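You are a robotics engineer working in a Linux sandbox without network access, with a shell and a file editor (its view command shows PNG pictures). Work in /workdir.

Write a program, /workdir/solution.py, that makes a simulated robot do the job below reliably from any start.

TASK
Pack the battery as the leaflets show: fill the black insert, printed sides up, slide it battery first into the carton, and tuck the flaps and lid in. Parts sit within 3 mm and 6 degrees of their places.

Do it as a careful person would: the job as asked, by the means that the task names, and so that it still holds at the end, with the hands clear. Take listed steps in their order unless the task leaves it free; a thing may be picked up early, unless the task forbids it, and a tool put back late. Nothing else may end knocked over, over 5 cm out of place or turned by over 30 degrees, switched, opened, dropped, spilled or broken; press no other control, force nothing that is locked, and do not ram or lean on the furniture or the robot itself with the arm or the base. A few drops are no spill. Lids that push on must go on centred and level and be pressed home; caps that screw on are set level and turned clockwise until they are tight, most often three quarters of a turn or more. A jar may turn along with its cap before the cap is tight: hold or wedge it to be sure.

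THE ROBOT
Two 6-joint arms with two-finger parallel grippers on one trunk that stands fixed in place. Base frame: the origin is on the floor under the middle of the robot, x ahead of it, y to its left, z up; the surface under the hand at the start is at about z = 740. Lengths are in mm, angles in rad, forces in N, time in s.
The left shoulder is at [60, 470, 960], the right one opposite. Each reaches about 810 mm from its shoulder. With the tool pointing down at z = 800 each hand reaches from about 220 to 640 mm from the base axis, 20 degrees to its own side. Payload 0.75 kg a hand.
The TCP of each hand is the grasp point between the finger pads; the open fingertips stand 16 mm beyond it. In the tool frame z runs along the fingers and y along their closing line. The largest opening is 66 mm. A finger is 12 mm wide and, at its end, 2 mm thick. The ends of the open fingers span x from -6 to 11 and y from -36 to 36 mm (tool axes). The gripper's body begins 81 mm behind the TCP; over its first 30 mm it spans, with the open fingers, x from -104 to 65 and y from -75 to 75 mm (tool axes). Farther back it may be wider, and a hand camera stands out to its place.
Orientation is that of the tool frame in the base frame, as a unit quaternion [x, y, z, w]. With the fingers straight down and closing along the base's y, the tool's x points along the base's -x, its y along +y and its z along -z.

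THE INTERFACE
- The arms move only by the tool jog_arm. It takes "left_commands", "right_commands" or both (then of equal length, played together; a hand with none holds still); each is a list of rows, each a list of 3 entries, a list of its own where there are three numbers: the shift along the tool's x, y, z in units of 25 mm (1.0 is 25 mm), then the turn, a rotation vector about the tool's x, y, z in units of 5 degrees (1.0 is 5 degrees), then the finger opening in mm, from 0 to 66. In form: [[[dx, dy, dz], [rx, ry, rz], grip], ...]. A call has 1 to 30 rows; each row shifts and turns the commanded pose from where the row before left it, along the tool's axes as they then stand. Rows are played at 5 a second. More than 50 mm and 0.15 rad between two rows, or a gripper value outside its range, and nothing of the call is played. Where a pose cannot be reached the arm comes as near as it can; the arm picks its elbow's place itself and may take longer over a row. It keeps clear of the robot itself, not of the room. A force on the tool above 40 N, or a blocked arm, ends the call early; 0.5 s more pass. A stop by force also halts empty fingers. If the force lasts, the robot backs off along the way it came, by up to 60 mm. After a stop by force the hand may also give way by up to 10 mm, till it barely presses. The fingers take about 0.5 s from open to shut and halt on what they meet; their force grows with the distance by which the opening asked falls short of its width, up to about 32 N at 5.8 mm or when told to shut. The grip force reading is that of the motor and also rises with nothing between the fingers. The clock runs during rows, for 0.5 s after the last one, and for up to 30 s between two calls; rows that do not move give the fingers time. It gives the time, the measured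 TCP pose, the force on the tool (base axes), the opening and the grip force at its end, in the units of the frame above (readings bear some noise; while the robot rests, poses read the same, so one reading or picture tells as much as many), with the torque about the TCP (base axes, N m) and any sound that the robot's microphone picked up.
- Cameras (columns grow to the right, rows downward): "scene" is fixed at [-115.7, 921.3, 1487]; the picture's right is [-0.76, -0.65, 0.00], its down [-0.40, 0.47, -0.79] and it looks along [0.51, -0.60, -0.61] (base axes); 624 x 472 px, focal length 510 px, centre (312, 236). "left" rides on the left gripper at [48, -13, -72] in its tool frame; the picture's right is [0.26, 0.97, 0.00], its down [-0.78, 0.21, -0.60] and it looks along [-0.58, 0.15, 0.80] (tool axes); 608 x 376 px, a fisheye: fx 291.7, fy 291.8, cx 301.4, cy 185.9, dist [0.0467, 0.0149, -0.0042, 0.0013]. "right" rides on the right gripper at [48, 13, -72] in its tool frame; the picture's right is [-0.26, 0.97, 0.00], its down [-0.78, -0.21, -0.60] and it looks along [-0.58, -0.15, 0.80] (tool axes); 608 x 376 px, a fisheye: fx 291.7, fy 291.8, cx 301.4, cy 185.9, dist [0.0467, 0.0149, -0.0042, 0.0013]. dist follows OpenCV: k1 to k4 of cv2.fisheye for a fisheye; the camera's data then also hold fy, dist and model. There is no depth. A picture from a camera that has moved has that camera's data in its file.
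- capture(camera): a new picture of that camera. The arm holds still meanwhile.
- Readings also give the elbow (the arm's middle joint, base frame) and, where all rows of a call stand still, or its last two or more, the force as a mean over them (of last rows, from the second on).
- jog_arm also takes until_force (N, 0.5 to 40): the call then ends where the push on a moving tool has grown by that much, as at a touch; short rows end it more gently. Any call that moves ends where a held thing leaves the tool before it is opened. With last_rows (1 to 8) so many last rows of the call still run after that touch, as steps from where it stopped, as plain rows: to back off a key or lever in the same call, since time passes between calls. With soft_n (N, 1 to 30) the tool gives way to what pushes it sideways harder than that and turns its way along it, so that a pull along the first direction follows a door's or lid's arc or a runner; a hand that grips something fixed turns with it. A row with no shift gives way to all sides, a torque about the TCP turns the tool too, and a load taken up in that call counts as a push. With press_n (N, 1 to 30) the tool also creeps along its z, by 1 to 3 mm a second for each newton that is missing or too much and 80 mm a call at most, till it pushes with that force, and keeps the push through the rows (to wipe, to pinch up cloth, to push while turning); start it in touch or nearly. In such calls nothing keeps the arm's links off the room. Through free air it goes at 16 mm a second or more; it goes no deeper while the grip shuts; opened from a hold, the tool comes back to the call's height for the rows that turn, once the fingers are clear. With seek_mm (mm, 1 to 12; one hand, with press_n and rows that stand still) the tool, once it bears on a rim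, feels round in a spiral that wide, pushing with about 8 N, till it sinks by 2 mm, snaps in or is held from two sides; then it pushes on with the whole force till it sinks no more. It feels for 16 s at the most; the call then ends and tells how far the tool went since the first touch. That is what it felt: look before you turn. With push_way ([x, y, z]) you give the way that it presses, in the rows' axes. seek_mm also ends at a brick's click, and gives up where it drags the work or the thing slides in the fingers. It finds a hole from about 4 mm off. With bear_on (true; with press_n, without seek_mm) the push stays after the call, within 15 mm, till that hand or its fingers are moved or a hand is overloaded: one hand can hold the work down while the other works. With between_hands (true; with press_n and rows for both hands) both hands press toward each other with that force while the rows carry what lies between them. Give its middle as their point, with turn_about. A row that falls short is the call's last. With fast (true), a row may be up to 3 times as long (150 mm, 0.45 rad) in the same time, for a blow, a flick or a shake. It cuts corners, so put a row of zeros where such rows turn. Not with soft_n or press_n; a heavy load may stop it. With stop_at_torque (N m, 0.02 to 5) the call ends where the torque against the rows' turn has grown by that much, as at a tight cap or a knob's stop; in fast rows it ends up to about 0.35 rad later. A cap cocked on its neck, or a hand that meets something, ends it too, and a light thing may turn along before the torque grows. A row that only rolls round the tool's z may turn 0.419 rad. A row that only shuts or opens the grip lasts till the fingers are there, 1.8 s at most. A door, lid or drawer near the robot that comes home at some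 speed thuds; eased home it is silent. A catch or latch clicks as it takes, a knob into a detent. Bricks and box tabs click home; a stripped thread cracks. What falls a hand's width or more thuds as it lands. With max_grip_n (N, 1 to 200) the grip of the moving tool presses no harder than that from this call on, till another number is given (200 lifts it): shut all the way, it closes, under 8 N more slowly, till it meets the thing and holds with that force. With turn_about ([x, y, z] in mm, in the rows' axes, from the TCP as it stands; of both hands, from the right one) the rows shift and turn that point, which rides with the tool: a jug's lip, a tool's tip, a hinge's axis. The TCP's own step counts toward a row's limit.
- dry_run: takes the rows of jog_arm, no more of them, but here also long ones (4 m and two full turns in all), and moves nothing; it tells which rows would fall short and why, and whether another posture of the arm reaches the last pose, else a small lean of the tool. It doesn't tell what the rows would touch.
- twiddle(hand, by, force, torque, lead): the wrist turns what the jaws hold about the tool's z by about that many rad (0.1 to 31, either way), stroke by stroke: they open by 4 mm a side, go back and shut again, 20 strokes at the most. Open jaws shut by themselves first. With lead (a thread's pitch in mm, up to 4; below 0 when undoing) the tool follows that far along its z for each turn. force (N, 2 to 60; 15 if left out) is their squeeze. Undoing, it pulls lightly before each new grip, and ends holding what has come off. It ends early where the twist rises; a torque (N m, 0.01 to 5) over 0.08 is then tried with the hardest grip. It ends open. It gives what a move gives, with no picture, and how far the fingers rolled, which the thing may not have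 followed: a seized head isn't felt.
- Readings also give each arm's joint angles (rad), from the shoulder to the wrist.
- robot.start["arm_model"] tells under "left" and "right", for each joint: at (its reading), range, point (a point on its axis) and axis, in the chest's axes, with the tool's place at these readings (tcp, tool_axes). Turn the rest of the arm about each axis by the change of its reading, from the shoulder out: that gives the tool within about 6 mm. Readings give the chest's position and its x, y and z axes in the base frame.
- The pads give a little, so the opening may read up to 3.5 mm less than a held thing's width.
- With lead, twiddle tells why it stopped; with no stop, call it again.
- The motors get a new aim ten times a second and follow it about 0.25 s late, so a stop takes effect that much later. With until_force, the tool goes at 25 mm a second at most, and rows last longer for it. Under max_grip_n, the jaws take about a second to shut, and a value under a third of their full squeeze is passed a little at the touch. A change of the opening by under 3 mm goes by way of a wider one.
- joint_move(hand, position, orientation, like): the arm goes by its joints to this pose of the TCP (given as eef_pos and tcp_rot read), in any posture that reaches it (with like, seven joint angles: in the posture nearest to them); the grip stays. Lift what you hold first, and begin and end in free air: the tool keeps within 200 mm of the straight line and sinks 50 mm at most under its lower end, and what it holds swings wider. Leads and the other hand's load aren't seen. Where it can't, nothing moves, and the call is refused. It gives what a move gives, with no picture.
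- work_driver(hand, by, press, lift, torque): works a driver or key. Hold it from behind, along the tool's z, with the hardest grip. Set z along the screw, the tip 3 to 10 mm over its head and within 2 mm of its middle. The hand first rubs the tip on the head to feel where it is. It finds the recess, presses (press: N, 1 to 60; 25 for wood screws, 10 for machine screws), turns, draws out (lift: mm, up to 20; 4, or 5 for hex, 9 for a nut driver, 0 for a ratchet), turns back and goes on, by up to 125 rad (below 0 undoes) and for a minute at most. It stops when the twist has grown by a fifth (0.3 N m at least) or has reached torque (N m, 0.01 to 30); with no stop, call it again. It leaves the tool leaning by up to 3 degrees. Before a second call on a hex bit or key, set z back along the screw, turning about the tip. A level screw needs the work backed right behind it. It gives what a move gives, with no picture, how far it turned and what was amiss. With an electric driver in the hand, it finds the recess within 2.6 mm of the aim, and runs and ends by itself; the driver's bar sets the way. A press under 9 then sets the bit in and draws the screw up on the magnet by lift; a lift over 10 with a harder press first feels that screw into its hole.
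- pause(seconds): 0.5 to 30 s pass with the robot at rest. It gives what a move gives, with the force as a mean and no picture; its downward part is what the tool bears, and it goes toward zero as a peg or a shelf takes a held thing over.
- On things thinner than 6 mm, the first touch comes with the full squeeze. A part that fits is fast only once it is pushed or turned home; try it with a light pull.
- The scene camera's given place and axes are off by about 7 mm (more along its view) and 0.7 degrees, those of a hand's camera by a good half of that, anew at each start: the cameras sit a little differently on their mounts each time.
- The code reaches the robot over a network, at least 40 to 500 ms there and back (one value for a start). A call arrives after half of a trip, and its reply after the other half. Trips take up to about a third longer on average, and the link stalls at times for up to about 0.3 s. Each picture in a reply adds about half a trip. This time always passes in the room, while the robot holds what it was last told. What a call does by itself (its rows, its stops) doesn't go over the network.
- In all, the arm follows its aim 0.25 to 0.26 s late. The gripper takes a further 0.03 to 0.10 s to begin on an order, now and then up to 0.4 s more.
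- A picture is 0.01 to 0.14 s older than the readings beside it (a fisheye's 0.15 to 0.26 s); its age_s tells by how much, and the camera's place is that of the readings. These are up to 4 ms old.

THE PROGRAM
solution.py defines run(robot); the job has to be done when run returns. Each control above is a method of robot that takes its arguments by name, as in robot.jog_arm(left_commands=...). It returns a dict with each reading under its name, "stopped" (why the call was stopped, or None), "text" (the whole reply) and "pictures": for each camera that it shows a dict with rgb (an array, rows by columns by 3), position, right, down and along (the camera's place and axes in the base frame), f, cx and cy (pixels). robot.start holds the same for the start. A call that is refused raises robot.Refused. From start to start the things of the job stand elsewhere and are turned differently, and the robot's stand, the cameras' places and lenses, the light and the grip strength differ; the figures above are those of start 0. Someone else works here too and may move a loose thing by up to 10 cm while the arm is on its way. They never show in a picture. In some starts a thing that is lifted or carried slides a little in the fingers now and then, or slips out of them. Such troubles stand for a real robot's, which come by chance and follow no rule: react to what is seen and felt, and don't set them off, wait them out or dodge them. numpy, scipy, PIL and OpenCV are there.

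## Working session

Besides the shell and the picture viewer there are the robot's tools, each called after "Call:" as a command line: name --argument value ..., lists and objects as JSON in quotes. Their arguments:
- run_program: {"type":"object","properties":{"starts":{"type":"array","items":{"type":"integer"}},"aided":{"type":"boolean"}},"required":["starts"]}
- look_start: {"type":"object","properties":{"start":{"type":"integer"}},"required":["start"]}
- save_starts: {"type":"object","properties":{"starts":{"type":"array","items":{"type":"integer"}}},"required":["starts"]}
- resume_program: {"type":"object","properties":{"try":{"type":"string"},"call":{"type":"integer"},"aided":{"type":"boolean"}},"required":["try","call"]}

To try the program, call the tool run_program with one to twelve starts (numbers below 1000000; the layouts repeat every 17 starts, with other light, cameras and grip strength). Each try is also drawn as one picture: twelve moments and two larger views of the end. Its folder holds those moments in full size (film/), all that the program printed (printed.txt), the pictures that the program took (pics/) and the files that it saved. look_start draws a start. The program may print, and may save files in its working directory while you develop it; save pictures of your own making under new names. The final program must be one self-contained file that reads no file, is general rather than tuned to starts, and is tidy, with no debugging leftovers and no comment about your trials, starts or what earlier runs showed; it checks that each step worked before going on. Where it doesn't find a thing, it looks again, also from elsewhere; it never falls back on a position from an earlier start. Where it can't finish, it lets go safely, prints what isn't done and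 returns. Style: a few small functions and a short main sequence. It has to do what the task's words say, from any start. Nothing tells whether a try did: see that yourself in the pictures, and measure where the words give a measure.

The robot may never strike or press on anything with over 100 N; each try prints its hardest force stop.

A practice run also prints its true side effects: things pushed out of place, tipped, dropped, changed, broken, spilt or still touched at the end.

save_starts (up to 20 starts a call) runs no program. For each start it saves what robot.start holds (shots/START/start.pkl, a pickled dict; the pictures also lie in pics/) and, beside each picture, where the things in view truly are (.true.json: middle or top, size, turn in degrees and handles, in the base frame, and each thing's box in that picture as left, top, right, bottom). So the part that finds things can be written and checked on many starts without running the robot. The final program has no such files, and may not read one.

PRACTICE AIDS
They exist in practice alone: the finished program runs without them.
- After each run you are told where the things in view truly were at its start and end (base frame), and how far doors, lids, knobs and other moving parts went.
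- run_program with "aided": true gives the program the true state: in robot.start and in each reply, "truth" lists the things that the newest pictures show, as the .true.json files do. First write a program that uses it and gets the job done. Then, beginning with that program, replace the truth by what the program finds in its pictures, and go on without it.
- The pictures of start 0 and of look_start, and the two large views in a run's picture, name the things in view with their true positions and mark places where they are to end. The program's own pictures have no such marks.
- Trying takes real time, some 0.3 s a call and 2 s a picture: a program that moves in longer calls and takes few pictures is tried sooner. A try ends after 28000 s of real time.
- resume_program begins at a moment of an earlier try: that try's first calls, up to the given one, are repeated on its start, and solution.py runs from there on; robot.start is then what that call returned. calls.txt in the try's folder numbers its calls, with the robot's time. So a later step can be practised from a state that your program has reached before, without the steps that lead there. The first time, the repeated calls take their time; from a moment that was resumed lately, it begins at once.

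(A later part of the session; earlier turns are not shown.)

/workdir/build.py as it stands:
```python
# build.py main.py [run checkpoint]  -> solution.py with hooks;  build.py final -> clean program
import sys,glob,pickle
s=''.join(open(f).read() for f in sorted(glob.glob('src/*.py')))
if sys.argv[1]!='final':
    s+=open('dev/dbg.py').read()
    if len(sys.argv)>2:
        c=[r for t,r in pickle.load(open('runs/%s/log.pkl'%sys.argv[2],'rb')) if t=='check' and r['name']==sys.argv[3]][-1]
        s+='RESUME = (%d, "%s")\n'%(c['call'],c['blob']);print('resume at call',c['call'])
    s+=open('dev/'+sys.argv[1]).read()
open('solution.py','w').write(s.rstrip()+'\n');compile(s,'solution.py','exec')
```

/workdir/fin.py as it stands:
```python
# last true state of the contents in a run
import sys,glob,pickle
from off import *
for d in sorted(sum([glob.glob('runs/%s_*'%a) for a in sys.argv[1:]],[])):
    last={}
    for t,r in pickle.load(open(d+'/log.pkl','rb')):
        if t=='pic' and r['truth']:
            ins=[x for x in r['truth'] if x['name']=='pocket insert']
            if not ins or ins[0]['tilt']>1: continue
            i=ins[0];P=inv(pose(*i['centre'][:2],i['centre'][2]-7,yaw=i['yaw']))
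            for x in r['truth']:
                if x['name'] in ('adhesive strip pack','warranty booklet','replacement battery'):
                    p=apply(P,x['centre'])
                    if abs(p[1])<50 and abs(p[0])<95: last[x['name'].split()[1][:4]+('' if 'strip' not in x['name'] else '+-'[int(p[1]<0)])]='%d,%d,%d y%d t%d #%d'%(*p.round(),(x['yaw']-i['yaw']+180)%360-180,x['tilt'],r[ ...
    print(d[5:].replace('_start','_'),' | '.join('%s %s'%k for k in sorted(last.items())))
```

```bash
cd /workdir && cat src/g_job.py src/h_main.py
```

```text
# ---------------------------------------------------------------- filling the insert

def survey(cell):
    """Find the carton, the insert, the parts rest and the parts on it."""
    cell.search(cell.carton)
    cell.calibrate(cell.left, cell.carton)
    cell.search(cell.insert)
    cell.search(cell.rest, lambda place: heading(place) < 0)
    cell.parts = [Thing(shape, cell.rest.pose @ stand, seat) for shape, stand, seat in CONTENTS]
    for part in cell.parts:
        find_part(cell, part)


def find_part(cell, part):
    twins = [other for other in cell.parts if other is not part and other.shape is part.shape and not other.lost]
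    view = cell.search(part, lambda place: all(norm((place - cell.place(twin))[:2, 3]) > 7 for twin in twins))
    part.seated = cell.on_insert(part.pose) and lies_in_pocket(cell, view, part)


def lies_in_pocket(cell, view, part):
    cell.sight(view, cell.insert, 5)
    fit, twist, _ = view.align(inv(view.pose) @ cell.insert.pose @ part.seat, part.shape.on_black, IN_POCKET, 5, 36)
    risen = (apply(motion(twist), part.shape.corners) - part.shape.corners)[:, 2].max()
    return fit > .7 and abs(twist[5]) < 5 and np.less([abs(twist[:2]).max(), risen], SEATED[part.shape]).all()


def check_seats(cell, view, parts):
    """Make sure that these parts lie in their pockets."""
    strays = [part for part in parts if not lies_in_pocket(cell, view, part)]
    for part in strays:
        cell.lose(part)
    if strays:
        raise Trouble("the %s does not lie in its pocket" % strays[0].shape.name)


def find_strays(cell):
    """Find what has fallen or been moved; a booklet that may cover a stray strip pack goes back on the rest."""
    *strips, booklet, battery = cell.parts
    if cell.insert.lost:
        cell.search(cell.insert)
        for part in cell.parts:
            if cell.on_insert(cell.place(part), 20) and depth(cell.carton, cell.insert.pose) < 0:
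                cell.lose(part)
    for part in (battery, booklet):
        if part.lost:
            find_part(cell, part)
    if booklet.seated:
        return
    if cell.on_insert(booklet.pose, 20) and not all(strip.seated for strip in strips):
        stand = cell.rest.pose @ CONTENTS[2][1]
        cell.put_down(take(cell, booklet, stand), stand)
    for strip in strips:
        if strip.lost:
            find_part(cell, strip)


def merit(cell, parts, things, shift):
    """How well parts could be put into their pockets, and the insert into the carton, if some things were shifted."""
    places = [thing.pose for thing in things]
    for thing in things:
        thing.pose = shift @ thing.pose
    merits = [cell.choose(part, GRIPS[part.shape], cell.insert.pose @ part.seat)[0] for part in parts]
    merits.append(cell.choose(cell.insert, FULL_GRIPS, entry(cell.carton, 0), entry(cell.carton, 90))[0])
    for thing, place in zip(things, places):
        thing.pose = place
    return np.maximum(merits, -60).sum()


def set_out_insert(cell, parts):
    """Bring the insert to where it is out of the way of these parts and their pockets are within easy reach, unless it lies well."""
    def worth(place):
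        return merit(cell, parts, [insert, *riders], place @ inv(was))

    def handling(place):
        return cell.choose(insert, GRIPS[INSERT], place)[0]

    insert, was, riders = cell.insert, cell.insert.pose, [part for part in parts if cell.on_insert(part.pose)]
    places = [cell.rest.pose @ pose(along, -aside) for aside in (190, 150, 120) for along in range(-150, 101, 50)]
    places = [pose(*place[:2, 3], TABLE, yaw=heading(place)) for place in places if apart(Thing(INSERT, place), cell.carton, 80)
              and all(part in riders or apart(Thing(INSERT, place), part, 5) for part in parts)]
    best = max(places, default=insert.home, key=lambda place: worth(place) + handling(place))
    lies_well = (worth(was) > worth(best) - (20 if insert.grips_tried else 8)
                 and abs(heading(was) + 90) < 30 and insert.doubt is LEVEL and apart(insert, cell.carton, 45))
    if not lies_well and handling(best) > -np.inf:
        arm = cell.pick(insert, GRIPS[INSERT], best)
        cell.put_down(arm, best)
        for part in riders:
            part.pose = best @ inv(was) @ part.pose
        cell.sight(cell.look(arm), insert)


def nudge(cell, part):
    """Move a part into its pocket, if that is near, or down from what it leans on, or to where the fingers get round it."""
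    def room(shift):
        under = cell.clearance(apply(pose(*shift) @ part.pose, grid(3, 1 / 6).reshape(-1, 3) * part.shape.size), part)
        return merit(cell, [part], [part], pose(*shift)) + 20 * min(under.min(), 0)

    seat, downhill = cell.insert.pose @ part.seat, part.pose[:2, 2]
    if norm((seat - part.pose)[:2, 3]) < 30 and norm(between(seat, part.pose)[3:]) < 30:
        shifts = [(seat - part.pose)[:2, 3]]
    elif norm(downhill) > .2:
        shifts = [20 * downhill / norm(downhill)]
    else:
        shifts = sorted([far * side for far in (28, -28, 12, -12) for side in part.pose[:2, :2].T], key=room, reverse=True)
    by_edge = [shift for shift in shifts if cell.choose(part, cell.pushes(part, shift))[0] > -np.inf]
    shift = (by_edge + shifts)[0]
    way = shift / norm(shift)
    if by_edge:
        cell.stroke(part, [pose(), pose(*shift + 12 * way)], cell.pushes(part, shift))
    elif part.shape is BOOKLET and cell.on_insert(part.pose):
        cell.stroke(part, CIRCLES)
    else:
        cell.stroke(part, 2 * [pose(*far * way, rise - far * way @ downhill) for far, rise in ((-4, 5), (-4, -3), (14, -3), (14, 5))])
    part.pose = pose(*shift) @ level(part.pose)
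    cell.lose(part)
    raise Trouble("the %s had to be nudged" % part.shape.name)


def take(cell, part, goal):
    """Pick a part up to bring it to a goal, unless it leans steeply or is hemmed in; gives the arm."""
    if part.pose[2, 2] < .92 or cell.choose(part, GRIPS[part.shape], goal)[0] == -np.inf:
        nudge(cell, part)
    return cell.pick(part, GRIPS[part.shape], goal)


def fill(cell, part):
    """Put a part into its pocket."""
    def over_pocket(height=0):
        return up(cell.release_pose(arm, insert.pose @ part.seat), height)

    insert = cell.insert
    arm = take(cell, part, insert.pose @ part.seat)
    cell.travel(arm, over_pocket(25) @ pose(-18), 780)
    cell.sight(cell.check_hold(arm), insert)
    arm.move(over_pocket(8))
    cell.track(cell.check_hold(arm), insert)
    if part.shape is BATTERY:
        arm.settle(over_pocket(8))
    arm.move(over_pocket(), step=5)
    arm.settle(over_pocket())
    cell.release(arm, insert.pose @ part.seat)
    part.seated = True
    check_seats(cell, cell.look(arm), [twin for twin in cell.parts if twin.shape is part.shape and twin.seated])


def rub_in(cell, strips, booklet):
    """Rub the booklet round, so that strip packs that have jumped under it slip back and let it lie flat."""
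    check_seats(cell, cell.stroke(booklet, CIRCLES), [booklet])
    for strip in strips:
        strip.lost, strip.seated = False, True


# ---------------------------------------------------------------- loading the carton

def mouth(carton):
    """The frame of the carton's mouth: on its lower edge, with y into the carton."""
    return carton.pose @ pose(0, 99, 0, yaw=180)


def entry(carton, deep, lift=2.6):
    """The insert's pose when its battery end is so deep in the carton."""
    return mouth(carton) @ pose(0, deep - 93.5, lift, yaw=-90)


def depth(carton, place):
    """How deep the battery end of an insert is in the carton's mouth; below zero it is outside."""
    aside, deep, height = apply(inv(mouth(carton)) @ place, [-93.5, 0, 0])
    return deep if abs(aside) < 20 and height > -6 else -99


def fingertip(x, y, z, pitch=20):
    """The pose of the shut hand, its camera toward the carton, with the leading corner of its tip at a point."""
    return pose(x, y, z, pitch=pitch, yaw=-90) @ pose(4.8)


def sight_carton(cell, hand):
    """Look at the carton's mouth from a hand pose in the mouth's frame."""
    cell.travel(cell.left, mouth(cell.carton) @ hand, 805)
    view = cell.look(cell.left)
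    cell.sight(view, cell.carton, 12)
    return view


def slide_in(cell, arm, goal):
    """Slide the held insert to a depth; where it catches, draw back and try higher and lower."""
    for higher in (0, 1.5, -1.3, 2.7):
        if higher:
            arm.move(entry(cell.carton, reached - 6, 2.4 + higher) @ inv(arm.hold), step=4, free=False)
        arm.move(entry(cell.carton, goal, 2.4 + higher) @ inv(arm.hold), step=4, free=False)
        reached = depth(cell.carton, arm.pose @ arm.hold)
        if reached > goal - 7:
            return reached
    if reached < 15:
        arm.move(entry(cell.carton, -25) @ inv(arm.hold), step=4, free=False)
    raise Trouble("the insert catches in the carton's mouth")


def bring_to_mouth(cell):
    """Carry the full insert by its middle rib and line it up before the carton; gives the arm."""
    for hand in (pose(0, 20, 100, pitch=25, yaw=-90), pose(20, 0, 50, pitch=10, yaw=-90)):
        sight_carton(cell, hand)
    arm = cell.pick(cell.insert, FULL_GRIPS, entry(cell.carton, 90))
    cell.travel(arm, entry(cell.carton, -45, 6) @ inv(arm.hold), 785)
    for goal, lift in ((-12, 4), (-3, 2.6), (-3, 2.6)):
        cell.track(cell.check_hold(arm), cell.carton)
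        arm.move(entry(cell.carton, goal, lift) @ inv(arm.hold), step=4)
    arm.settle(entry(cell.carton, -3) @ inv(arm.hold), .8)
    return arm


def slide(cell, arm, *goals):
    """Slide the held insert to these depths and let go of it."""
    for goal in goals:
        reached = slide_in(cell, arm, goal)
    arm.move(arm.pose, free=False)
    cell.release(arm, entry(cell.carton, reached, 1))


def take_tail(cell):
    """Grip the half inserted insert by its tail, which may have sunk, and level it; gives the arm."""
    if cell.insert.doubt is LEVEL:
        cell.belief.forget(cell.insert, TIPPED)
        cell.insert.doubt = TIPPED
    arm = cell.grasp(cell.insert, TAIL_GRIPS, entry(cell.carton, 160))
    arm.move(entry(cell.carton, depth(cell.carton, cell.insert.pose)) @ inv(arm.hold), step=3, free=False)
    cell.track(cell.check_hold(arm, False), cell.carton)
    return arm


def fill_insert(cell):
    """Put in the parts that are not yet in their pockets; of the strip packs, one that lies in the other's way goes first."""
    *strips, booklet, battery = cell.parts
    strips.sort(key=lambda strip: (not cell.on_insert(strip.pose), -round(strip.pose[2, 3] / 8)))
    loose = [part for part in (*strips, booklet, battery) if not part.seated]
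    if loose:
        set_out_insert(cell, loose)
    if booklet.seated and strips[0].lost:
        rub_in(cell, strips, booklet)
    for part in loose:
        if not part.seated:
            fill(cell, part)


def load_carton(cell):
    """Do what is still to do till the full insert is so far in that it can't tip the carton."""
    if depth(cell.carton, cell.insert.pose) > 115:
        return
    find_strays(cell)
    if depth(cell.carton, cell.insert.pose) < 0:
        fill_insert(cell)
        slide(cell, bring_to_mouth(cell), 11, 45, 97)
    slide(cell, take_tail(cell), 160)


def push_home(cell):
    """Push the insert in with the shut fingertips. Each stroke starts low and rises, to lift the insert where it catches."""
    def pusher(y, rise=0):
        return mouth(cell.carton) @ fingertip(0, y, np.interp(y, [-110, -50], [-1, 6]) + rise, np.interp(y, [-110, -15], [15, 35]))

    arm = cell.left
    arm.grip = 0
    cell.travel(arm, pusher(depth(cell.carton, cell.insert.pose) - 210), 810)
    for _ in range(10):
        reached = (inv(mouth(cell.carton)) @ arm.pose @ pose(-4.8))[1, 3]
        if reached > 1.5:
            return arm.move(pusher(-15, 3), pusher(-25, 35))
        arm.move(pusher(reached - 5, 4), pusher(reached - 5), pusher(min(reached + 38, 10), 4), step=6, free=False)
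    raise Trouble("the insert does not go all the way in")


# ---------------------------------------------------------------- shutting the carton

def sight_mouth(cell):
    cell.left.grip = 0
    return sight_carton(cell, fingertip(0, -25, 80, 22))


def open_flaps(cell):
    """The sides whose flaps still stand out over the mat."""
    view = sight_mouth(cell)
    beside = np.array([[(side * (54 + out / 4), -out, z) for out in (8, 10, 12) for z in (9, 11, 13)] for side in (1, -1)])
    green = np.median(tones(view.colours(mouth(cell.carton), beside))[..., 1], axis=1)
    return [side for side, tone in zip((1, -1), green) if tone < .9]


def fold_flaps(cell):
    """Sweep each side flap round into the mouth."""
    arm = cell.left
    arm.grip = 0
    for side in (1, -1):
        sight_carton(cell, fingertip(side * 72, 0, 46, 22))
        at = mouth(cell.carton)
        arm.move(at @ fingertip(side * 72, -8, 8), step=6)
        arm.move(*[at @ fingertip(side * x, y, 8) for x, y in ((58, -9), (50, -8), (44, -5), (43, 0), (43, 3))], step=5, free=False)
        arm.move(at @ fingertip(side * 36, -20, 10), at @ fingertip(side * 30, -20, 35), step=8)
    if open_flaps(cell):
        raise Trouble("a side flap still stands open")


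def white_band(cell):
    """From where to where along the carton the white lid and its tongue show from above."""
    view = sight_mouth(cell)
    ys = np.arange(-24, 16, .25)
    points = np.array([[(x, y, 19) for x in range(8, 44, 3)] for y in ys])
    white = np.median(view.colours(mouth(cell.carton), points).min(2), axis=1)
    band = ys[white > .6 * white.max()]
    return band.min(), band.max()


def tuck_lid(cell):
    """Bend the tongue over with one leaning finger, then raise the lid from below and press it shut."""
    arm, finger = cell.left, pose(roll=38) @ pose(0, 29, 0)
    arm.grip = 58
    sight_carton(cell, pose(0, -40, 35) @ finger)
    at = mouth(cell.carton)
    arm.move(at @ pose(0, -40, -8) @ finger, step=8)
    for stroke in (((-26, -7), (-25, 0), (-23, 7), (-19, 13), (-14, 15), (-11, 13), (-9, 11)),
                   ((-27, 14), (-27, -5)),
                   ((-14, -4), (-13, 1), (-11.5, 5), (-9.5, 7.5), (-7.5, 9), (-5, 10), (7, 10))):
        arm.move(*[at @ pose(0, y, z) @ finger for y, z in stroke], step=4, free=False)
    arm.move(at @ pose(0, -18, 10) @ finger, at @ pose(0, -22, 35) @ finger, step=8)
    outer, inner = white_band(cell)
    if outer < -8 or inner > 2.5:
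        raise Trouble("the lid is not tucked in")
# ---------------------------------------------------------------- the job

def persist(cell, step, tries):
    """Do a step; after a trouble, let go and try again."""
    for tries_left in reversed(range(tries)):
        try:
            if cell.carton.lost:
                cell.search(cell.carton)
            return step(cell)
        except (Trouble, cell.robot.Refused) as trouble:
            cell.let_go()
            if not tries_left:
                raise Trouble("%s (%s)" % (step.__name__.replace("_", " "), trouble))
            print("Trying again:", trouble)


def run(robot):
    cell = Cell(robot)
    try:
        for step, tries in ((survey, 2), (load_carton, 20), (push_home, 3), (fold_flaps, 4), (tuck_lid, 5)):
            persist(cell, step, tries)
        cell.travel(cell.left, pose(330, 430, 990))
        print("The battery is packed.")
    except (Trouble, robot.Refused) as trouble:
        print("Not done:", trouble)
```

```bash
cd /workdir && cat src/c_shapes.py; cat dev/z1.py; cat t56.py t58.py
```

```text
# ---------------------------------------------------------------- what the things look like

RED, GREEN, BLUE, MAT_HUE = np.eye(4)               # the layers of a picture in which edges are sought
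GREENER, YELLOWER, BRIGHTER = (GREEN - RED / 2 - BLUE / 2) / 45, (RED - BLUE) / 50, (RED + GREEN + BLUE) / 150
MAT, PLATE, WHITE, BLACK = (60, 135, 75), (185, 188, 188), (225, 225, 225), (35, 35, 38)


def edge(a, b, contrast, facing=(0, 0, 1), gap=3):
    """Points along an edge. To its right, the colour grows along `contrast`; it shows toward `facing`."""
    a, b = np.array(a, float), np.array(b, float)
    count = max(2, int(norm(b - a) / gap))
    return np.array([np.r_[a + share * (b - a), (b - a) / norm(b - a), contrast, facing]
                     for share in (np.arange(count) + .5) / count])


def frame(box, z, contrast, side=0, lean=1, corner=1, gap=3):
    """The four edges of a level rectangle; they show from outside (side 1), inside (-1) or above (0)."""
    x0, x1, y0, y1 = box
    corners = np.array([[x0, y0, z], [x1, y0, z], [x1, y1, z], [x0, y1, z]], float)
    edges = []
    for a, b in zip(corners, np.roll(corners, -1, 0)):
        along = (b - a) / norm(b - a)
        facing = side * np.cross(along, [0, 0, 1]) + [0, 0, lean]
        edges.append(edge(a + corner * along, b - corner * along, contrast, facing, gap))
    return np.vstack(edges)


def outline(box, height, contrast, corner=1, gap=3):
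    """A block's silhouette: its far upper and its near lower edges."""
    return np.vstack([frame(box, height, contrast, -1, 0, corner, gap), frame(box, 0, contrast, 1, 0, corner, gap)])


def within(points, box):
    return ((points[..., :2] > box[::2]) & (points[..., :2] < box[1::2])).all(-1)


def around(x, y, length, width):
    return x - length / 2, x + length / 2, y - width / 2, y + width / 2


class Shape:
    """A kind of thing: its size, outline and marks, a rough drawing to search for, and where its top is higher or lower."""

    def __init__(self, name, size, border, marks, drawing, relief=(), dark=False):
        self.name, self.size, self.drawing = name, np.array(size), drawing
        self.marks, self.edges = np.vstack(marks or border), np.vstack(border + marks)
        self.on_black = self.marks if dark else self.edges
        self.corners = np.array(list(itertools.product((-.5, .5), (-.5, .5), (0, 1)))) * size
        self.relief = [(around(0, 0, *size[:2]), size[2]), *relief]

    def top(self, points, margin=.8):
        """The height of the top at points, or near them if it is higher there."""
        heights = np.full(len(points), -99.)
        for box, height in self.relief:
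            heights[within(points, box + np.array([-1, 1, -1, 1]) * (margin if height >= self.size[2] else -margin))] = height
        return heights


BOOKLET_POCKET, BATTERY_POCKET, SLOT = (20.6, 79.4, -37.7, 37.7), (-84.4, 4, -20.1, 20.1), (-53.6, -26.8, -40.8, 40.8)
RIMS = np.vstack([frame(box, 14, 3 * BRIGHTER, -1, -.2) for box in (BOOKLET_POCKET, BATTERY_POCKET, SLOT)])
BODY = -93.5, 93.5, -50, 50
INSERT = Shape("insert", (187, 100, 14), [frame(BODY, 14, MAT_HUE, corner=8)],
               [RIMS[~within(RIMS, BATTERY_POCKET) & ~within(RIMS, SLOT)]],
               [((-118, 118, -74, 74), MAT), ((-96, 96, -53, 53), (60, 60, 62))],
               [(BOOKLET_POCKET, 7.2), (around(50, 17.5, 51, 29), 4.2), (around(50, -17.5, 51, 29), 4.2), (BATTERY_POCKET, 7.1), (SLOT, 3)])
REST = Shape("parts rest", (290, 110, 6), [frame((-145, 145, -55, 55), 6, -BRIGHTER, corner=3, gap=6)], [],
             [((-175, 175, -85, 85), MAT), ((-145, 145, -55, 55), PLATE)],
             [(around(*block), 20.5) for block in ((10, 30, 34, 14), (10, -30, 34, 14), (100, 0, 36, 50), (-90, 0, 60, 21))])
BARS = [(-21.3, 10.7, -9.9, -2.6), (-21.3, 10.7, 2.6, 9.9)]
STRIP = Shape("strip pack", (48, 26, 2), [outline((-23.8, 23.8, -12.9, 12.9), 2, GREENER, gap=2)],
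              [edge((12.7, -12, 2), (12.7, 12, 2), BRIGHTER / 2, gap=2)] + [frame(bar, 2, -BRIGHTER / 2, gap=2) for bar in BARS],
              [((-24, 24, -13, 13), (90, 50, 160)), ((12.7, 24, -13, 13), (225, 165, 205))] + [(bar, WHITE) for bar in BARS])
TITLE = (-19.1, 18.6, 22.8, 31.3)
BOOKLET = Shape("booklet", (56, 72, 3), [frame((-28, 28, -36, 36), 3, -2 * BRIGHTER, gap=2)], [frame(TITLE, 3, BRIGHTER, gap=2)],
                [((-40, 40, -48, 48), (130, 150, 135)), ((-28, 28, -36, 36), WHITE), (TITLE, (100, 100, 100)),
                 ((-23.5, 20, -28, 19), (190, 190, 190))])
RATING = -38.4, -.2, 6.3, 14.4
CELL, BOARD = outline((-42.5, 45, -18.2, 18.2), 4.6, BRIGHTER, gap=2), outline((0, 42.5, -17.8, 17.8), 3.4, BRIGHTER, gap=2)
BATTERY = Shape("battery", (86, 37, 4.6), [CELL[CELL[:, 0] < 27], BOARD[BOARD[:, 0] > 29]],
                [frame((-38.3, -19.4, 6.3, 14.5), 4.6, -BRIGHTER, gap=1.5), frame((-16.5, -.1, 6.3, 13.8), 4.6, -BRIGHTER, gap=1.5),
                 edge((-38, -15, 4.6), (-17, -15, 4.6), -2 * BRIGHTER, gap=2), edge((4, -15.2, 4.6), (19, -15.2, 4.6), -2 * BRIGHTER, gap=2),
                 frame((30, 34, -14.7, -7.7), 4.3, -BRIGHTER / 2 - YELLOWER / 2, corner=.5, gap=.7)],
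                [((-43, 43, -18.5, 18.5), BLACK), (RATING, (130, 150, 170)), ((30, 43, -15, -7.5), (150, 110, 60)),
                 ((-38, -10, -1.5, 3.5), (80, 85, 90)), ((-38, 17, -10, -3), (55, 55, 60)), ((4, 19, -15, -11.5), (110, 120, 130)),
                 ((-38, -17, -15, -12), (80, 80, 85))], [((29, 45, -20, 20), 3.4)], dark=True)
BARCODE, BAND, TOP = (0, 48, 72, 92.2), (-54.5, 54.5, -99, -85.2), frame((-54.5, 54.5, -99, 99), 20, GREEN / 100, -1, 0, 3)
CARTON = Shape("carton", (109, 198, 20), [TOP[TOP[:, 1] > -83]],
               [frame(BARCODE, 20, -BRIGHTER / 3, gap=1.5), frame(BAND, 20, -.35 * YELLOWER, corner=8)],
               [((-85, 85, -125, 150), MAT), ((-58, 58, -105, 99), (65, 68, 75)), ((-52, 52, 99, 128), WHITE),
                (BAND, (200, 130, 45)), (BARCODE, (170, 170, 170))])


def finger_edges(width):
    """The edges of the fingers that stand out against the table, in the hand's frame."""
    edges = []
    for side in (1, -1):
        tip, heel, back, knuckle, root = (np.array(
            [[-4.8, 0, -.5], [4.8, 0, .3], [-4.8, 1.54, -.75], [-14.2, 21.6, 46], [24.8, 5.45, 56]])
            + [0, width / 2, 0]) * [1, side, 1]
        for a, b, first, last in ((tip, heel, .1, .9), (back, knuckle, .6, .03), (heel, root, .03, .8)):
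            edges.append(edge(a + first * (b - a), a + last * (b - a), side * GREEN / 50, gap=1.6))
    return np.vstack(edges)


def finger_hulls(width):
    points = np.array([[-5, 0, -1], [5, 0, 0], [-5, 1.6, -1], [-14.2, 21.6, 46], [24.8, 5.4, 56], [-14, 5, 46],
                       [-16, 45, 41], [-21, 45, 56], [-21, 5, 56], [28, 6, 86], [3, 45, 86]]) + [0, width / 2, 0]
    return [part * [1, side, 1] for side in (1, -1) for part in (points[:6], points[3:])]


_run = run
def run(robot):
    _run(robot)
    if robot.start.get('truth'):
        try: contents(robot, 'END')
        except Exception as e: _print('no end truth', e)
run = guarded(run)
# collect (reading, true hand pose) pairs from fits of things that have not moved
from off import *
D=[]
for d in sorted(glob.glob('runs/0[5-7]*/log.pkl')):
    run=d.split('/')[1];L=pickle.load(open(d,'rb'));note='';seen=set()
    if not L or [r for t,r in L if t=='pic'][:1] and [r for t,r in L if t=='pic'][0]['call']>5: continue
    for t,r in L:
        if t=='pic': pic=r
        if t=='note': note=r['text']
        if t=='fit' and pic['truth'] and r['shape'] in ('carton','insert','parts rest') and r['ok'] and note.startswith('track'):
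            w=note.split('True')[-1].split();
            if float(w[0])<.88 or int(w[1].split('/')[0])<100 or (r['call'],r['shape']) in seen: continue
            tr=[x for x in pic['truth'] if x['name']==NAMES[r['shape']]]
            if not tr or tr[0]['tilt']>0 or (r['shape']=='insert' and tr[0]['centre'][2]>748): continue
            seen.add((r['call'],r['shape']))
            x=tr[0];P=pose(*x['centre'][:2],770.5 if r['shape']=='carton' else 740,yaw=x['yaw'])
            D.append(dict(run=run,call=r['call'],side=pic['side'],q=pic['q'],hand=P@inv(r['T'])@inv(pic['camera']),est=pic['hand'],shape=r['shape'],P=P,T=r['T'],camera=pic['camera']))
pickle.dump(D,open('/tmp/kin.pkl','wb'))
from scipy.optimize import least_squares
W=np.array([1,1,1,3,3,3])
for lay in range(17):
    S=[x for x in D if x['side']=='left' and int(x['run'].split('start')[1])%17==lay]
    if len(S)<5: continue
    f=lambda o:np.array([between(links('left',x['q']+o)[-1],x['hand']) for x in S])
    o=least_squares(lambda o:(f(o)*W).ravel(),np.zeros(6)).x
    print(lay,len(S),len({x['run'] for x in S}),'offsets',np.degrees(o).round(1),'resid sd',f(o).std(0).round(1))
from off import *
D=pickle.load(open('/tmp/kin.pkl','rb'))
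for run in sorted({x['run'] for x in D}):
    S=[x for x in D if x['run']==run and x['side']=='left']
    y=lambda x:Rotation.from_matrix(x['est'][:3,:3]@x['hand'][:3,:3].T).as_rotvec(degrees=True)[2]
    m=lambda a,b:(lambda v:'%5.1f'%np.median(v) if v else '    -')([y(x) for x in S if a<=x['call']<b])
    print('%-14s L%2d'%(run,int(run.split('start')[1])%17),m(0,4),m(4,8),m(8,15),m(15,40),m(40,100),m(100,200),m(200,999),'carton last %.1f'%[y(x) for x in S if x['shape']=='carton'][-1])
```

```bash
cd /workdir && rm -rf src_v8 && cp -r src src_v8 && python3 build.py z1.py
```

```text
(no output)
```

Call:
run_program --starts '[1053,1036,1064,61,67,1008]' --aided true

```text
start 1053: the program ran to its end; ended at 537 s after 253 calls; force stops 0; side effects: none; picture: runs/079_start1053/film.png
truly, at the start (base frame, mm): pocket insert middle [281.0, 132.0, 747.0], turned -71.0 degrees; replacement battery middle [488.0, 283.0, 762.0], turned -85.0 degrees; warranty booklet middle [506.0, 94.0, 761.0], turned -85.0 degrees; adhesive strip pack middle [468.0, 181.0, 761.0], turned -85.0 degrees; adhesive strip pack middle [528.0, 187.0, 761.0], turned -85.0 degrees; open battery carton middle [370.0, 540.0, 780.0], turned 180.0 degrees; dust flap middle [426.0, 432.0, 781.0], turned to 105.0 degrees (shut 0.0, open 150.0); tuck tongue middle [370.0, 416.0, 768.0], turned to 80.0 degrees (shut -20.0, open 90.0); carton lid middle [370.0, 431.0, 769.0], turned to 100.0 degrees (shut 0.0, open 175.0); white cell nest middle [525.0, -238.0, 746.0], turned -90.0 degrees; parts rest middle [497.0, 194.0, 750.0], turned -85.0 degrees; leaflet middle [645.0, 576.0, 873.0], turned -87.0 degrees; blue cell nest middle [525.0, -323.0, 746.0], turned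 -90.0 degrees; leaflet middle [699.0, 118.0, 873.0], turned -85.0 degrees; slim sample battery middle [675.0, -247.0, 762.0], turned 0.0 degrees
truly, at the end (base frame, mm): open battery carton middle [370.0, 540.0, 780.0], turned 180.0 degrees; tuck tongue middle [370.0, 443.0, 788.0], turned to -7.9 degrees (shut -20.0, open 90.0); carton lid middle [370.0, 438.0, 780.0], turned to 12.3 degrees (shut 0.0, open 175.0); yellow cell nest middle [525.0, -408.0, 746.0], turned -90.0 degrees; blue cell nest middle [525.0, -323.0, 746.0], turned -90.0 degrees; white cell nest middle [525.0, -238.0, 746.0], turned -90.0 degrees; leaflet middle [645.0, 576.0, 873.0], turned -87.0 degrees; parts rest middle [497.0, 194.0, 750.0], turned -85.0 degrees; long sample battery middle [675.0, -403.0, 762.0], turned 0.0 degrees; short sample battery middle [675.0, -325.0, 762.0], turned 0.0 degrees; cell rest middle [675.0, -325.0, 750.0], turned -90.0 degrees
truly, parts that move: dust flap turns from 0 (shut) to 150 (open) degrees: 105 at the start, 6 to 105 on the way, 6 at the end; tuck tongue turns from -20 (shut) to 90 (open) degrees: 80 at the start, -25 to 80.1 on the way, -7.9 at the end; carton lid turns from 0 (shut) to 175 (open) degrees: 100 at the start, -0 to 100.3 on the way, 12.3 at the end; dust flap turns from 0 (shut) to 150 (open) degrees: 105 at the start, 1.7 to 105 on the way, 6 at the end; dust flap turns from 0 (shut) to 150 (open) degrees: 105 at the start, -0 to 105 on the way, 6 at the end; dust flap turns from 0 (shut) to 150 (open) degrees: 105 at the start, 105 to 105 on the way, 105 at the end; dust flap turns from 0 (shut) to 150 (open) degrees: 105 at the start, 105 to 105 on the way, 105 at the end; dust flap turns from 0 (shut) to 150 (open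) degrees: 105 at the start, -0 to 105 on the way, 38.7 at the end
#251 The battery is packed.
END insert [372.0, 539.0, 779.0] -90.0 0 | batt [-41.  -1.   9.] y0 t0 | stri [ 50. -18.   5.] y0 t0

start 1036: the program ran to its end; ended at 453 s after 231 calls; force stops 0; side effects: none; picture: runs/079_start1036/film.png
truly, at the start (base frame, mm): pocket insert middle [281.0, 132.0, 747.0], turned -71.0 degrees; replacement battery middle [488.0, 283.0, 762.0], turned -85.0 degrees; warranty booklet middle [506.0, 94.0, 761.0], turned -85.0 degrees; adhesive strip pack middle [468.0, 181.0, 761.0], turned -85.0 degrees; adhesive strip pack middle [528.0, 186.0, 761.0], turned -85.0 degrees; open battery carton middle [370.0, 540.0, 780.0], turned 180.0 degrees; dust flap middle [314.0, 432.0, 781.0], turned to 105.0 degrees (shut 0.0, open 150.0); tuck tongue middle [370.0, 416.0, 768.0], turned to 80.0 degrees (shut -20.0, open 90.0); dust flap middle [426.0, 432.0, 781.0], turned to 105.0 degrees (shut 0.0, open 150.0); carton lid middle [370.0, 431.0, 769.0], turned to 100.0 degrees (shut 0.0, open 175.0); parts rest middle [497.0, 194.0, 750.0], turned -85.0 degrees; leaflet middle [645.0, 576.0, 873.0], turned -87.0 degrees; white cell nest middle [525.0, -238.0, 746.0], turned -90.0 degrees
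truly, at the end (base frame, mm): open battery carton middle [370.0, 540.0, 780.0], turned 180.0 degrees; tuck tongue middle [370.0, 444.0, 788.0], turned to -7.3 degrees (shut -20.0, open 90.0); carton lid middle [370.0, 438.0, 780.0], turned to 11.4 degrees (shut 0.0, open 175.0); yellow cell nest middle [525.0, -408.0, 746.0], turned -90.0 degrees; blue cell nest middle [525.0, -323.0, 746.0], turned -90.0 degrees; white cell nest middle [525.0, -238.0, 746.0], turned -90.0 degrees; leaflet middle [645.0, 576.0, 873.0], turned -87.0 degrees; parts rest middle [497.0, 194.0, 750.0], turned -85.0 degrees; long sample battery middle [675.0, -403.0, 762.0], turned 0.0 degrees; short sample battery middle [675.0, -325.0, 762.0], turned 0.0 degrees; cell rest middle [675.0, -325.0, 750.0], turned -90.0 degrees
truly, parts that move: dust flap turns from 0 (shut) to 150 (open) degrees: 105 at the start, -0 to 105 on the way, 5.7 at the end; tuck tongue turns from -20 (shut) to 90 (open) degrees: 80 at the start, -25 to 80.1 on the way, -7.3 at the end; dust flap turns from 0 (shut) to 150 (open) degrees: 105 at the start, 1.7 to 105 on the way, 1.7 at the end; carton lid turns from 0 (shut) to 175 (open) degrees: 100 at the start, -0 to 100.2 on the way, 11.4 at the end; dust flap turns from 0 (shut) to 150 (open) degrees: 105 at the start, 105 to 105 on the way, 105 at the end; dust flap turns from 0 (shut) to 150 (open) degrees: 105 at the start, 105 to 105 on the way, 105 at the end; dust flap turns from 0 (shut) to 150 (open) degrees: 105 at the start, 105 to 105 on the way, 105 at the end; dust flap turns from 0 (shut) to 150 (open) degrees: 105 at the start, 105 to 105 on the way, 105 at the end
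#229 The battery is packed.
END insert [369.0, 539.0, 779.0] -90.0 0 | batt [-41.   0.   9.] y0 t0 | book [50.  1.  8.] y0 t0 | stri [ 50. -17.   5.] y0 t0

start 1064: the program ran to its end; ended at 415 s after 238 calls; force stops 0; side effects: none; picture: runs/079_start1064/film.png
truly, at the start (base frame, mm): pocket insert middle [338.0, 189.0, 747.0], turned -79.0 degrees; replacement battery middle [542.0, 271.0, 762.0], turned -105.0 degrees; warranty booklet middle [493.0, 87.0, 761.0], turned -105.0 degrees; adhesive strip pack middle [487.0, 182.0, 761.0], turned -105.0 degrees; adhesive strip pack middle [545.0, 166.0, 761.0], turned -105.0 degrees; open battery carton middle [420.0, 490.0, 780.0], turned 180.0 degrees; dust flap middle [476.0, 382.0, 781.0], turned to 105.0 degrees (shut 0.0, open 150.0); carton lid middle [420.0, 381.0, 769.0], turned to 100.0 degrees (shut 0.0, open 175.0); tuck tongue middle [420.0, 366.0, 768.0], turned to 80.0 degrees (shut -20.0, open 90.0); parts rest middle [519.0, 184.0, 750.0], turned -105.0 degrees; leaflet middle [736.0, 521.0, 873.0], turned -91.0 degrees
truly, at the end (base frame, mm): open battery carton middle [420.0, 490.0, 780.0], turned 180.0 degrees; tuck tongue middle [420.0, 393.0, 788.0], turned to -7.5 degrees (shut -20.0, open 90.0); carton lid middle [420.0, 388.0, 780.0], turned to 11.6 degrees (shut 0.0, open 175.0); yellow cell nest middle [575.0, -458.0, 746.0], turned -90.0 degrees; blue cell nest middle [575.0, -373.0, 746.0], turned -90.0 degrees; white cell nest middle [575.0, -288.0, 746.0], turned -90.0 degrees; parts rest middle [519.0, 184.0, 750.0], turned -105.0 degrees
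truly, parts that move: dust flap turns from 0 (shut) to 150 (open) degrees: 105 at the start, 5.7 to 105 on the way, 5.7 at the end; carton lid turns from 0 (shut) to 175 (open) degrees: 100 at the start, -0 to 100.2 on the way, 11.6 at the end; tuck tongue turns from -20 (shut) to 90 (open) degrees: 80 at the start, -25 to 80.1 on the way, -7.5 at the end; dust flap turns from 0 (shut) to 150 (open) degrees: 105 at the start, 105 to 105 on the way, 105 at the end; dust flap turns from 0 (shut) to 150 (open) degrees: 105 at the start, -0 to 105 on the way, 5.7 at the end; dust flap turns from 0 (shut) to 150 (open) degrees: 105 at the start, -0 to 105 on the way, 5.7 at the end; dust flap turns from 0 (shut) to 150 (open) degrees: 105 at the start, 105 to 105 on the way, 105 at the end; dust flap turns from 0 (shut) to 150 (open) degrees: 105 at the start, 105 to 105 on the way, 105 at the end
#236 The battery is packed.
END insert [418.0, 489.0, 779.0] -90.0 0 | book [49.  0.  8.] y0 t0

start 61: the program ran to its end; ended at 455 s after 249 calls; force stops 0; side effects: none; picture: runs/079_start61/film.png
truly, at the start (base frame, mm): pocket insert middle [338.0, 189.0, 747.0], turned -79.0 degrees; replacement battery middle [542.0, 271.0, 762.0], turned -105.0 degrees; warranty booklet middle [493.0, 87.0, 761.0], turned -105.0 degrees; adhesive strip pack middle [487.0, 182.0, 761.0], turned -105.0 degrees; adhesive strip pack middle [545.0, 166.0, 761.0], turned -105.0 degrees; open battery carton middle [420.0, 490.0, 780.0], turned 180.0 degrees; tuck tongue middle [420.0, 366.0, 768.0], turned to 80.0 degrees (shut -20.0, open 90.0); carton lid middle [420.0, 381.0, 769.0], turned to 100.0 degrees (shut 0.0, open 175.0); dust flap middle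 [476.0, 382.0, 781.0], turned to 105.0 degrees (shut 0.0, open 150.0); parts rest middle [519.0, 184.0, 750.0], turned -105.0 degrees; white cell nest middle [575.0, -288.0, 746.0], turned -90.0 degrees; leaflet middle [745.0, 72.0, 873.0], turned -93.0 degrees
truly, at the end (base frame, mm): open battery carton middle [420.0, 490.0, 780.0], turned 180.0 degrees; tuck tongue middle [420.0, 394.0, 788.0], turned to -7.4 degrees (shut -20.0, open 90.0); carton lid middle [420.0, 388.0, 780.0], turned to 11.6 degrees (shut 0.0, open 175.0); yellow cell nest middle [575.0, -458.0, 746.0], turned -90.0 degrees; blue cell nest middle [575.0, -373.0, 746.0], turned -90.0 degrees; white cell nest middle [575.0, -288.0, 746.0], turned -90.0 degrees; parts rest middle [519.0, 184.0, 750.0], turned -105.0 degrees
truly, parts that move: tuck tongue turns from -20 (shut) to 90 (open) degrees: 80 at the start, -25 to 80 on the way, -7.4 at the end; carton lid turns from 0 (shut) to 175 (open) degrees: 100 at the start, -0 to 100.2 on the way, 11.6 at the end; dust flap turns from 0 (shut) to 150 (open) degrees: 105 at the start, 5.7 to 105 on the way, 5.7 at the end; dust flap turns from 0 (shut) to 150 (open) degrees: 105 at the start, -0 to 105 on the way, 5.7 at the end; dust flap turns from 0 (shut) to 150 (open) degrees: 105 at the start, -0 to 105 on the way, 5.7 at the end; dust flap turns from 0 (shut) to 150 (open) degrees: 105 at the start, 105 to 105 on the way, 105 at the end; dust flap turns from 0 (shut) to 150 (open) degrees: 105 at the start, 105 to 105 on the way, 105 at the end; dust flap turns from 0 (shut) to 150 (open) degrees: 105 at the start, 105 to 105 on the way, 105 at the end
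#247 The battery is packed.
END insert [419.0, 489.0, 779.0] -90.0 0 | stri [ 50. -18.   5.] y0 t0

start 67: the program ran to its end; ended at 432 s after 228 calls; force stops 0; side effects: none; picture: runs/079_start67/film.png
truly, at the start (base frame, mm): pocket insert middle [281.0, 132.0, 747.0], turned -71.0 degrees; replacement battery middle [488.0, 283.0, 762.0], turned -85.0 degrees; warranty booklet middle [506.0, 94.0, 761.0], turned -85.0 degrees; adhesive strip pack middle [468.0, 181.0, 761.0], turned -85.0 degrees; adhesive strip pack middle [528.0, 186.0, 761.0], turned -85.0 degrees; open battery carton middle [370.0, 540.0, 780.0], turned 180.0 degrees; dust flap middle [426.0, 432.0, 781.0], turned to 105.0 degrees (shut 0.0, open 150.0); tuck tongue middle [370.0, 416.0, 768.0], turned to 80.0 degrees (shut -20.0, open 90.0); dust flap middle [314.0, 432.0, 781.0], turned to 105.0 degrees (shut 0.0, open 150.0); carton lid middle [370.0, 431.0, 769.0], turned to 100.0 degrees (shut 0.0, open 175.0); parts rest middle [497.0, 194.0, 750.0], turned -85.0 degrees; leaflet middle [645.0, 576.0, 873.0], turned -87.0 degrees; leaflet middle [699.0, 118.0, 873.0], turned -85.0 degrees; white cell nest middle [525.0, -238.0, 746.0], turned -90.0 degrees
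truly, at the end (base frame, mm): open battery carton middle [371.0, 540.0, 780.0], turned 180.0 degrees; tuck tongue middle [371.0, 444.0, 788.0], turned to -7.5 degrees (shut -20.0, open 90.0); carton lid middle [371.0, 438.0, 780.0], turned to 11.6 degrees (shut 0.0, open 175.0); yellow cell nest middle [525.0, -408.0, 746.0], turned -90.0 degrees; blue cell nest middle [525.0, -323.0, 746.0], turned -90.0 degrees; white cell nest middle [525.0, -238.0, 746.0], turned -90.0 degrees; leaflet middle [645.0, 576.0, 873.0], turned -87.0 degrees; parts rest middle [497.0, 194.0, 750.0], turned -85.0 degrees; long sample battery middle [675.0, -403.0, 762.0], turned 0.0 degrees; short sample battery middle [675.0, -325.0, 762.0], turned 0.0 degrees; cell rest middle [675.0, -325.0, 750.0], turned -90.0 degrees
truly, parts that move: dust flap turns from 0 (shut) to 150 (open) degrees: 105 at the start, -0 to 105 on the way, 5.7 at the end; tuck tongue turns from -20 (shut) to 90 (open) degrees: 80 at the start, -25 to 80.1 on the way, -7.5 at the end; dust flap turns from 0 (shut) to 150 (open) degrees: 105 at the start, 105 to 105 on the way, 105 at the end; carton lid turns from 0 (shut) to 175 (open) degrees: 100 at the start, -0 to 100.2 on the way, 11.6 at the end; dust flap turns from 0 (shut) to 150 (open) degrees: 105 at the start, -0 to 105 on the way, 5.7 at the end; dust flap turns from 0 (shut) to 150 (open) degrees: 105 at the start, 105 to 105 on the way, 105 at the end; dust flap turns from 0 (shut) to 150 (open) degrees: 105 at the start, 105 to 105 on the way, 105 at the end; dust flap turns from 0 (shut) to 150 (open) degrees: 105 at the start, 105 to 105 on the way, 105 at the end
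#226 The battery is packed.
END insert [372.0, 539.0, 779.0] -90.0 0 | batt [-40.  -1.   9.] y0 t0

start 1008: the program ran to its end; ended at 400 s after 247 calls; force stops 0; side effects: none; picture: runs/079_start1008/film.png
truly, at the start (base frame, mm): pocket insert middle [331.0, 127.0, 747.0], turned -102.0 degrees; replacement battery middle [490.0, 247.0, 762.0], turned -91.0 degrees; warranty booklet middle [486.0, 57.0, 761.0], turned -91.0 degrees; adhesive strip pack middle [458.0, 148.0, 761.0], turned -91.0 degrees; adhesive strip pack middle [518.0, 146.0, 761.0], turned -91.0 degrees; open battery carton middle [420.0, 440.0, 780.0], turned 180.0 degrees; dust flap middle [476.0, 332.0, 781.0], turned to 105.0 degrees (shut 0.0, open 150.0); carton lid middle [420.0, 331.0, 769.0], turned to 100.0 degrees (shut 0.0, open 175.0); tuck tongue middle [420.0, 316.0, 768.0], turned to 80.0 degrees (shut -20.0, open 90.0); parts rest middle [488.0, 157.0, 750.0], turned -91.0 degrees; leaflet middle [728.0, 488.0, 873.0], turned -88.0 degrees
truly, at the end (base frame, mm): open battery carton middle [420.0, 440.0, 780.0], turned 180.0 degrees; tuck tongue middle [420.0, 344.0, 788.0], turned to -7.4 degrees (shut -20.0, open 90.0); carton lid middle [420.0, 338.0, 780.0], turned to 11.5 degrees (shut 0.0, open 175.0); blue cell nest middle [575.0, -423.0, 746.0], turned -90.0 degrees; yellow cell nest middle [575.0, -508.0, 746.0], turned -90.0 degrees; white cell nest middle [575.0, -338.0, 746.0], turned -90.0 degrees; parts rest middle [488.0, 157.0, 750.0], turned -91.0 degrees; leaflet middle [728.0, 488.0, 873.0], turned -88.0 degrees
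truly, parts that move: dust flap turns from 0 (shut) to 150 (open) degrees: 105 at the start, 5.7 to 105 on the way, 5.7 at the end; carton lid turns from 0 (shut) to 175 (open) degrees: 100 at the start, -0 to 100.2 on the way, 11.5 at the end; tuck tongue turns from -20 (shut) to 90 (open) degrees: 80 at the start, -25 to 80.1 on the way, -7.4 at the end; dust flap turns from 0 (shut) to 150 (open) degrees: 105 at the start, -0 to 105 on the way, 5.7 at the end; dust flap turns from 0 (shut) to 150 (open) degrees: 105 at the start, -0 to 105 on the way, 32.7 at the end; dust flap turns from 0 (shut) to 150 (open) degrees: 105 at the start, 105 to 105 on the way, 105 at the end; dust flap turns from 0 (shut) to 150 (open) degrees: 105 at the start, 5.7 to 105 on the way, 5.7 at the end; dust flap turns from 0 (shut) to 150 (open) degrees: 105 at the start, 105 to 105 on the way, 105 at the end
#245 The battery is packed.
END insert [419.0, 439.0, 779.0] -89.0 0 | batt [-39.   2.   9.] y0 t0 | book [51.  0.  8.] y-1 t0
```

```bash
cd /workdir && python3 fin.py 079; python3 t56.py | tail -20; python3 t58.py | grep -E "^(078|079|077)"; for r in 1053 1036 1064 61 67 1008; do echo == $r; grep -E "Trying|Not done" runs/079_start$r/printed.txt; done
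```

```text
079_1008 batt -39,2,9 y0 t0 #244 | book 51,0,8 y-1 t0 #244 | stri+ 51,17,5 y0 t0 #244 | stri- 51,-17,5 y0 t0 #244
079_1036 batt -41,0,9 y0 t0 #228 | book 50,1,8 y0 t0 #228 | stri+ 50,18,5 y0 t0 #228 | stri- 50,-17,5 y0 t0 #228
079_1053 batt -41,-1,9 y0 t0 #250 | book 50,-1,8 y0 t0 #250 | stri+ 50,17,5 y0 t0 #250 | stri- 50,-18,5 y0 t0 #250
079_1064 batt -41,0,9 y0 t0 #235 | book 49,0,8 y0 t0 #235 | stri+ 50,18,5 y0 t0 #235 | stri- 50,-18,5 y0 t0 #235
079_61 batt -40,1,9 y0 t0 #246 | book 50,-1,9 y-1 t0 #216 | stri+ 50,17,5 y0 t0 #246 | stri- 50,-18,5 y0 t0 #246
079_67 batt -40,-1,9 y0 t0 #225 | book 50,-1,8 y0 t0 #225 | stri+ 49,17,5 y0 t0 #225 | stri- 50,-18,5 y0 t0 #225
4 63 2 offsets [-0.2 -0.8  1.1 -1.2 -2.4 -0.5] resid sd [1.6 1.5 1.6 0.2 0.3 0.3]
5 62 2 offsets [ 1.4 -1.   1.6 -4.3 -2.1  1.3] resid sd [1.2 1.5 1.8 0.3 0.3 0.4]
7 61 2 offsets [ 0.1  0.1 -0.3  0.4  0.9  0.9] resid sd [1.5 1.6 2.3 0.3 0.3 0.4]
8 79 2 offsets [-0.6 -0.7  1.   0.4 -2.1  3.4] resid sd [1.  1.3 1.1 0.2 0.2 0.2]
9 76 2 offsets [-2.4 -0.1  0.6  5.4 -2.3 -1.8] resid sd [1.4 1.4 1.2 0.3 0.3 0.3]
10 225 7 offsets [ 0.7 -1.7  2.3 -3.7 -3.3 -6.7] resid sd [2.7 2.  2.2 0.4 0.4 0.4]
11 128 3 offsets [-1.8 -1.1  1.3  3.1 -2.9 -2.3] resid sd [3.1 1.8 2.  0.3 0.3 0.3]
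12 182 4 offsets [ 0.5 -0.7  1.3 -1.8 -1.9  1.5] resid sd [1.1 0.8 1.4 0.2 0.2 0.4]
13 221 4 offsets [-1.   0.   0.1  2.1 -1.  -1.2] resid sd [0.8 1.1 1.2 0.2 0.2 0.3]
14 87 2 offsets [-2.4 -0.2  0.5  5.  -2.3  1.7] resid sd [1.5 2.3 1.1 0.2 0.2 0.4]
15 162 3 offsets [ 1.8  0.6 -1.1 -3.5  2.9  3.9] resid sd [1.9 1.9 1.7 0.3 0.2 0.3]
16 201 6 offsets [-1.1 -0.2  0.4  3.1 -0.6  2. ] resid sd [1.8 1.5 2.  0.4 0.5 0.3]
077_start1013  L10  -9.3  -8.6  -0.5  -0.7  -0.7  -0.6   0.0 carton last 0.0
077_start1024  L 4  -1.9  -2.6  -0.5  -0.7  -0.5  -0.6  -0.7 carton last -0.8
077_start1028  L 8     -   1.8   0.9  -0.5  -0.3  -0.3  -0.5 carton last -0.6
077_start1036  L16   3.8   6.0   5.7   3.5   3.6   1.8   1.7 carton last 1.4
077_start1061  L 7   1.9     -   1.0   0.0  -0.3   0.1  -0.1 carton last -0.2
077_start1064  L10  -9.1  -8.4  -4.9  -4.9  -4.4  -2.0  -0.7 carton last -1.0
077_start1083  L12     -     -  -0.1   0.1  -0.2  -0.4  -0.4 carton last -0.4
078_start1008  L 5  -2.1  -3.6  -1.2  -1.8  -1.4  -1.3  -1.1 carton last -1.2
078_start1041  L 4  -1.6  -1.9   0.1  -0.1   0.4   0.2  -0.1 carton last -0.1
078_start1053  L16   3.6   5.5   7.8   5.1   7.7     -     - carton last 4.4
078_start1078  L 7   1.2   2.2   0.4   0.4  -0.3  -0.3   0.1 carton last 0.5
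078_start1083  L12     -     -  -0.7  -0.4  -0.3  -0.3  -0.2 carton last -0.7
078_start64    L13   0.1  -0.3   0.0  -0.2  -0.1  -0.8  -1.1 carton last -1.4
079_start1008  L 5  -2.1   0.2   0.6   0.3   0.1   0.3   0.5 carton last 0.4
079_start1036  L16   4.0   0.3  -1.1  -0.5  -0.4  -0.3  -0.5 carton last -0.6
079_start1053  L16     -   3.8   1.1  -0.1  -0.3  -0.2  -0.2 carton last -0.3
079_start1064  L10  -9.1  -4.1  -0.5  -0.5  -0.7  -0.4   0.6 carton last 0.3
079_start61    L10  -9.1  -4.1  -0.7  -0.2  -0.0   0.4   0.4 carton last 0.5
079_start67    L16   4.1  -1.2  -0.4  -0.1  -0.4  -0.4  -0.5 carton last -0.8
== 1053
== 1036
== 1064
== 61
== 67
== 1008
```

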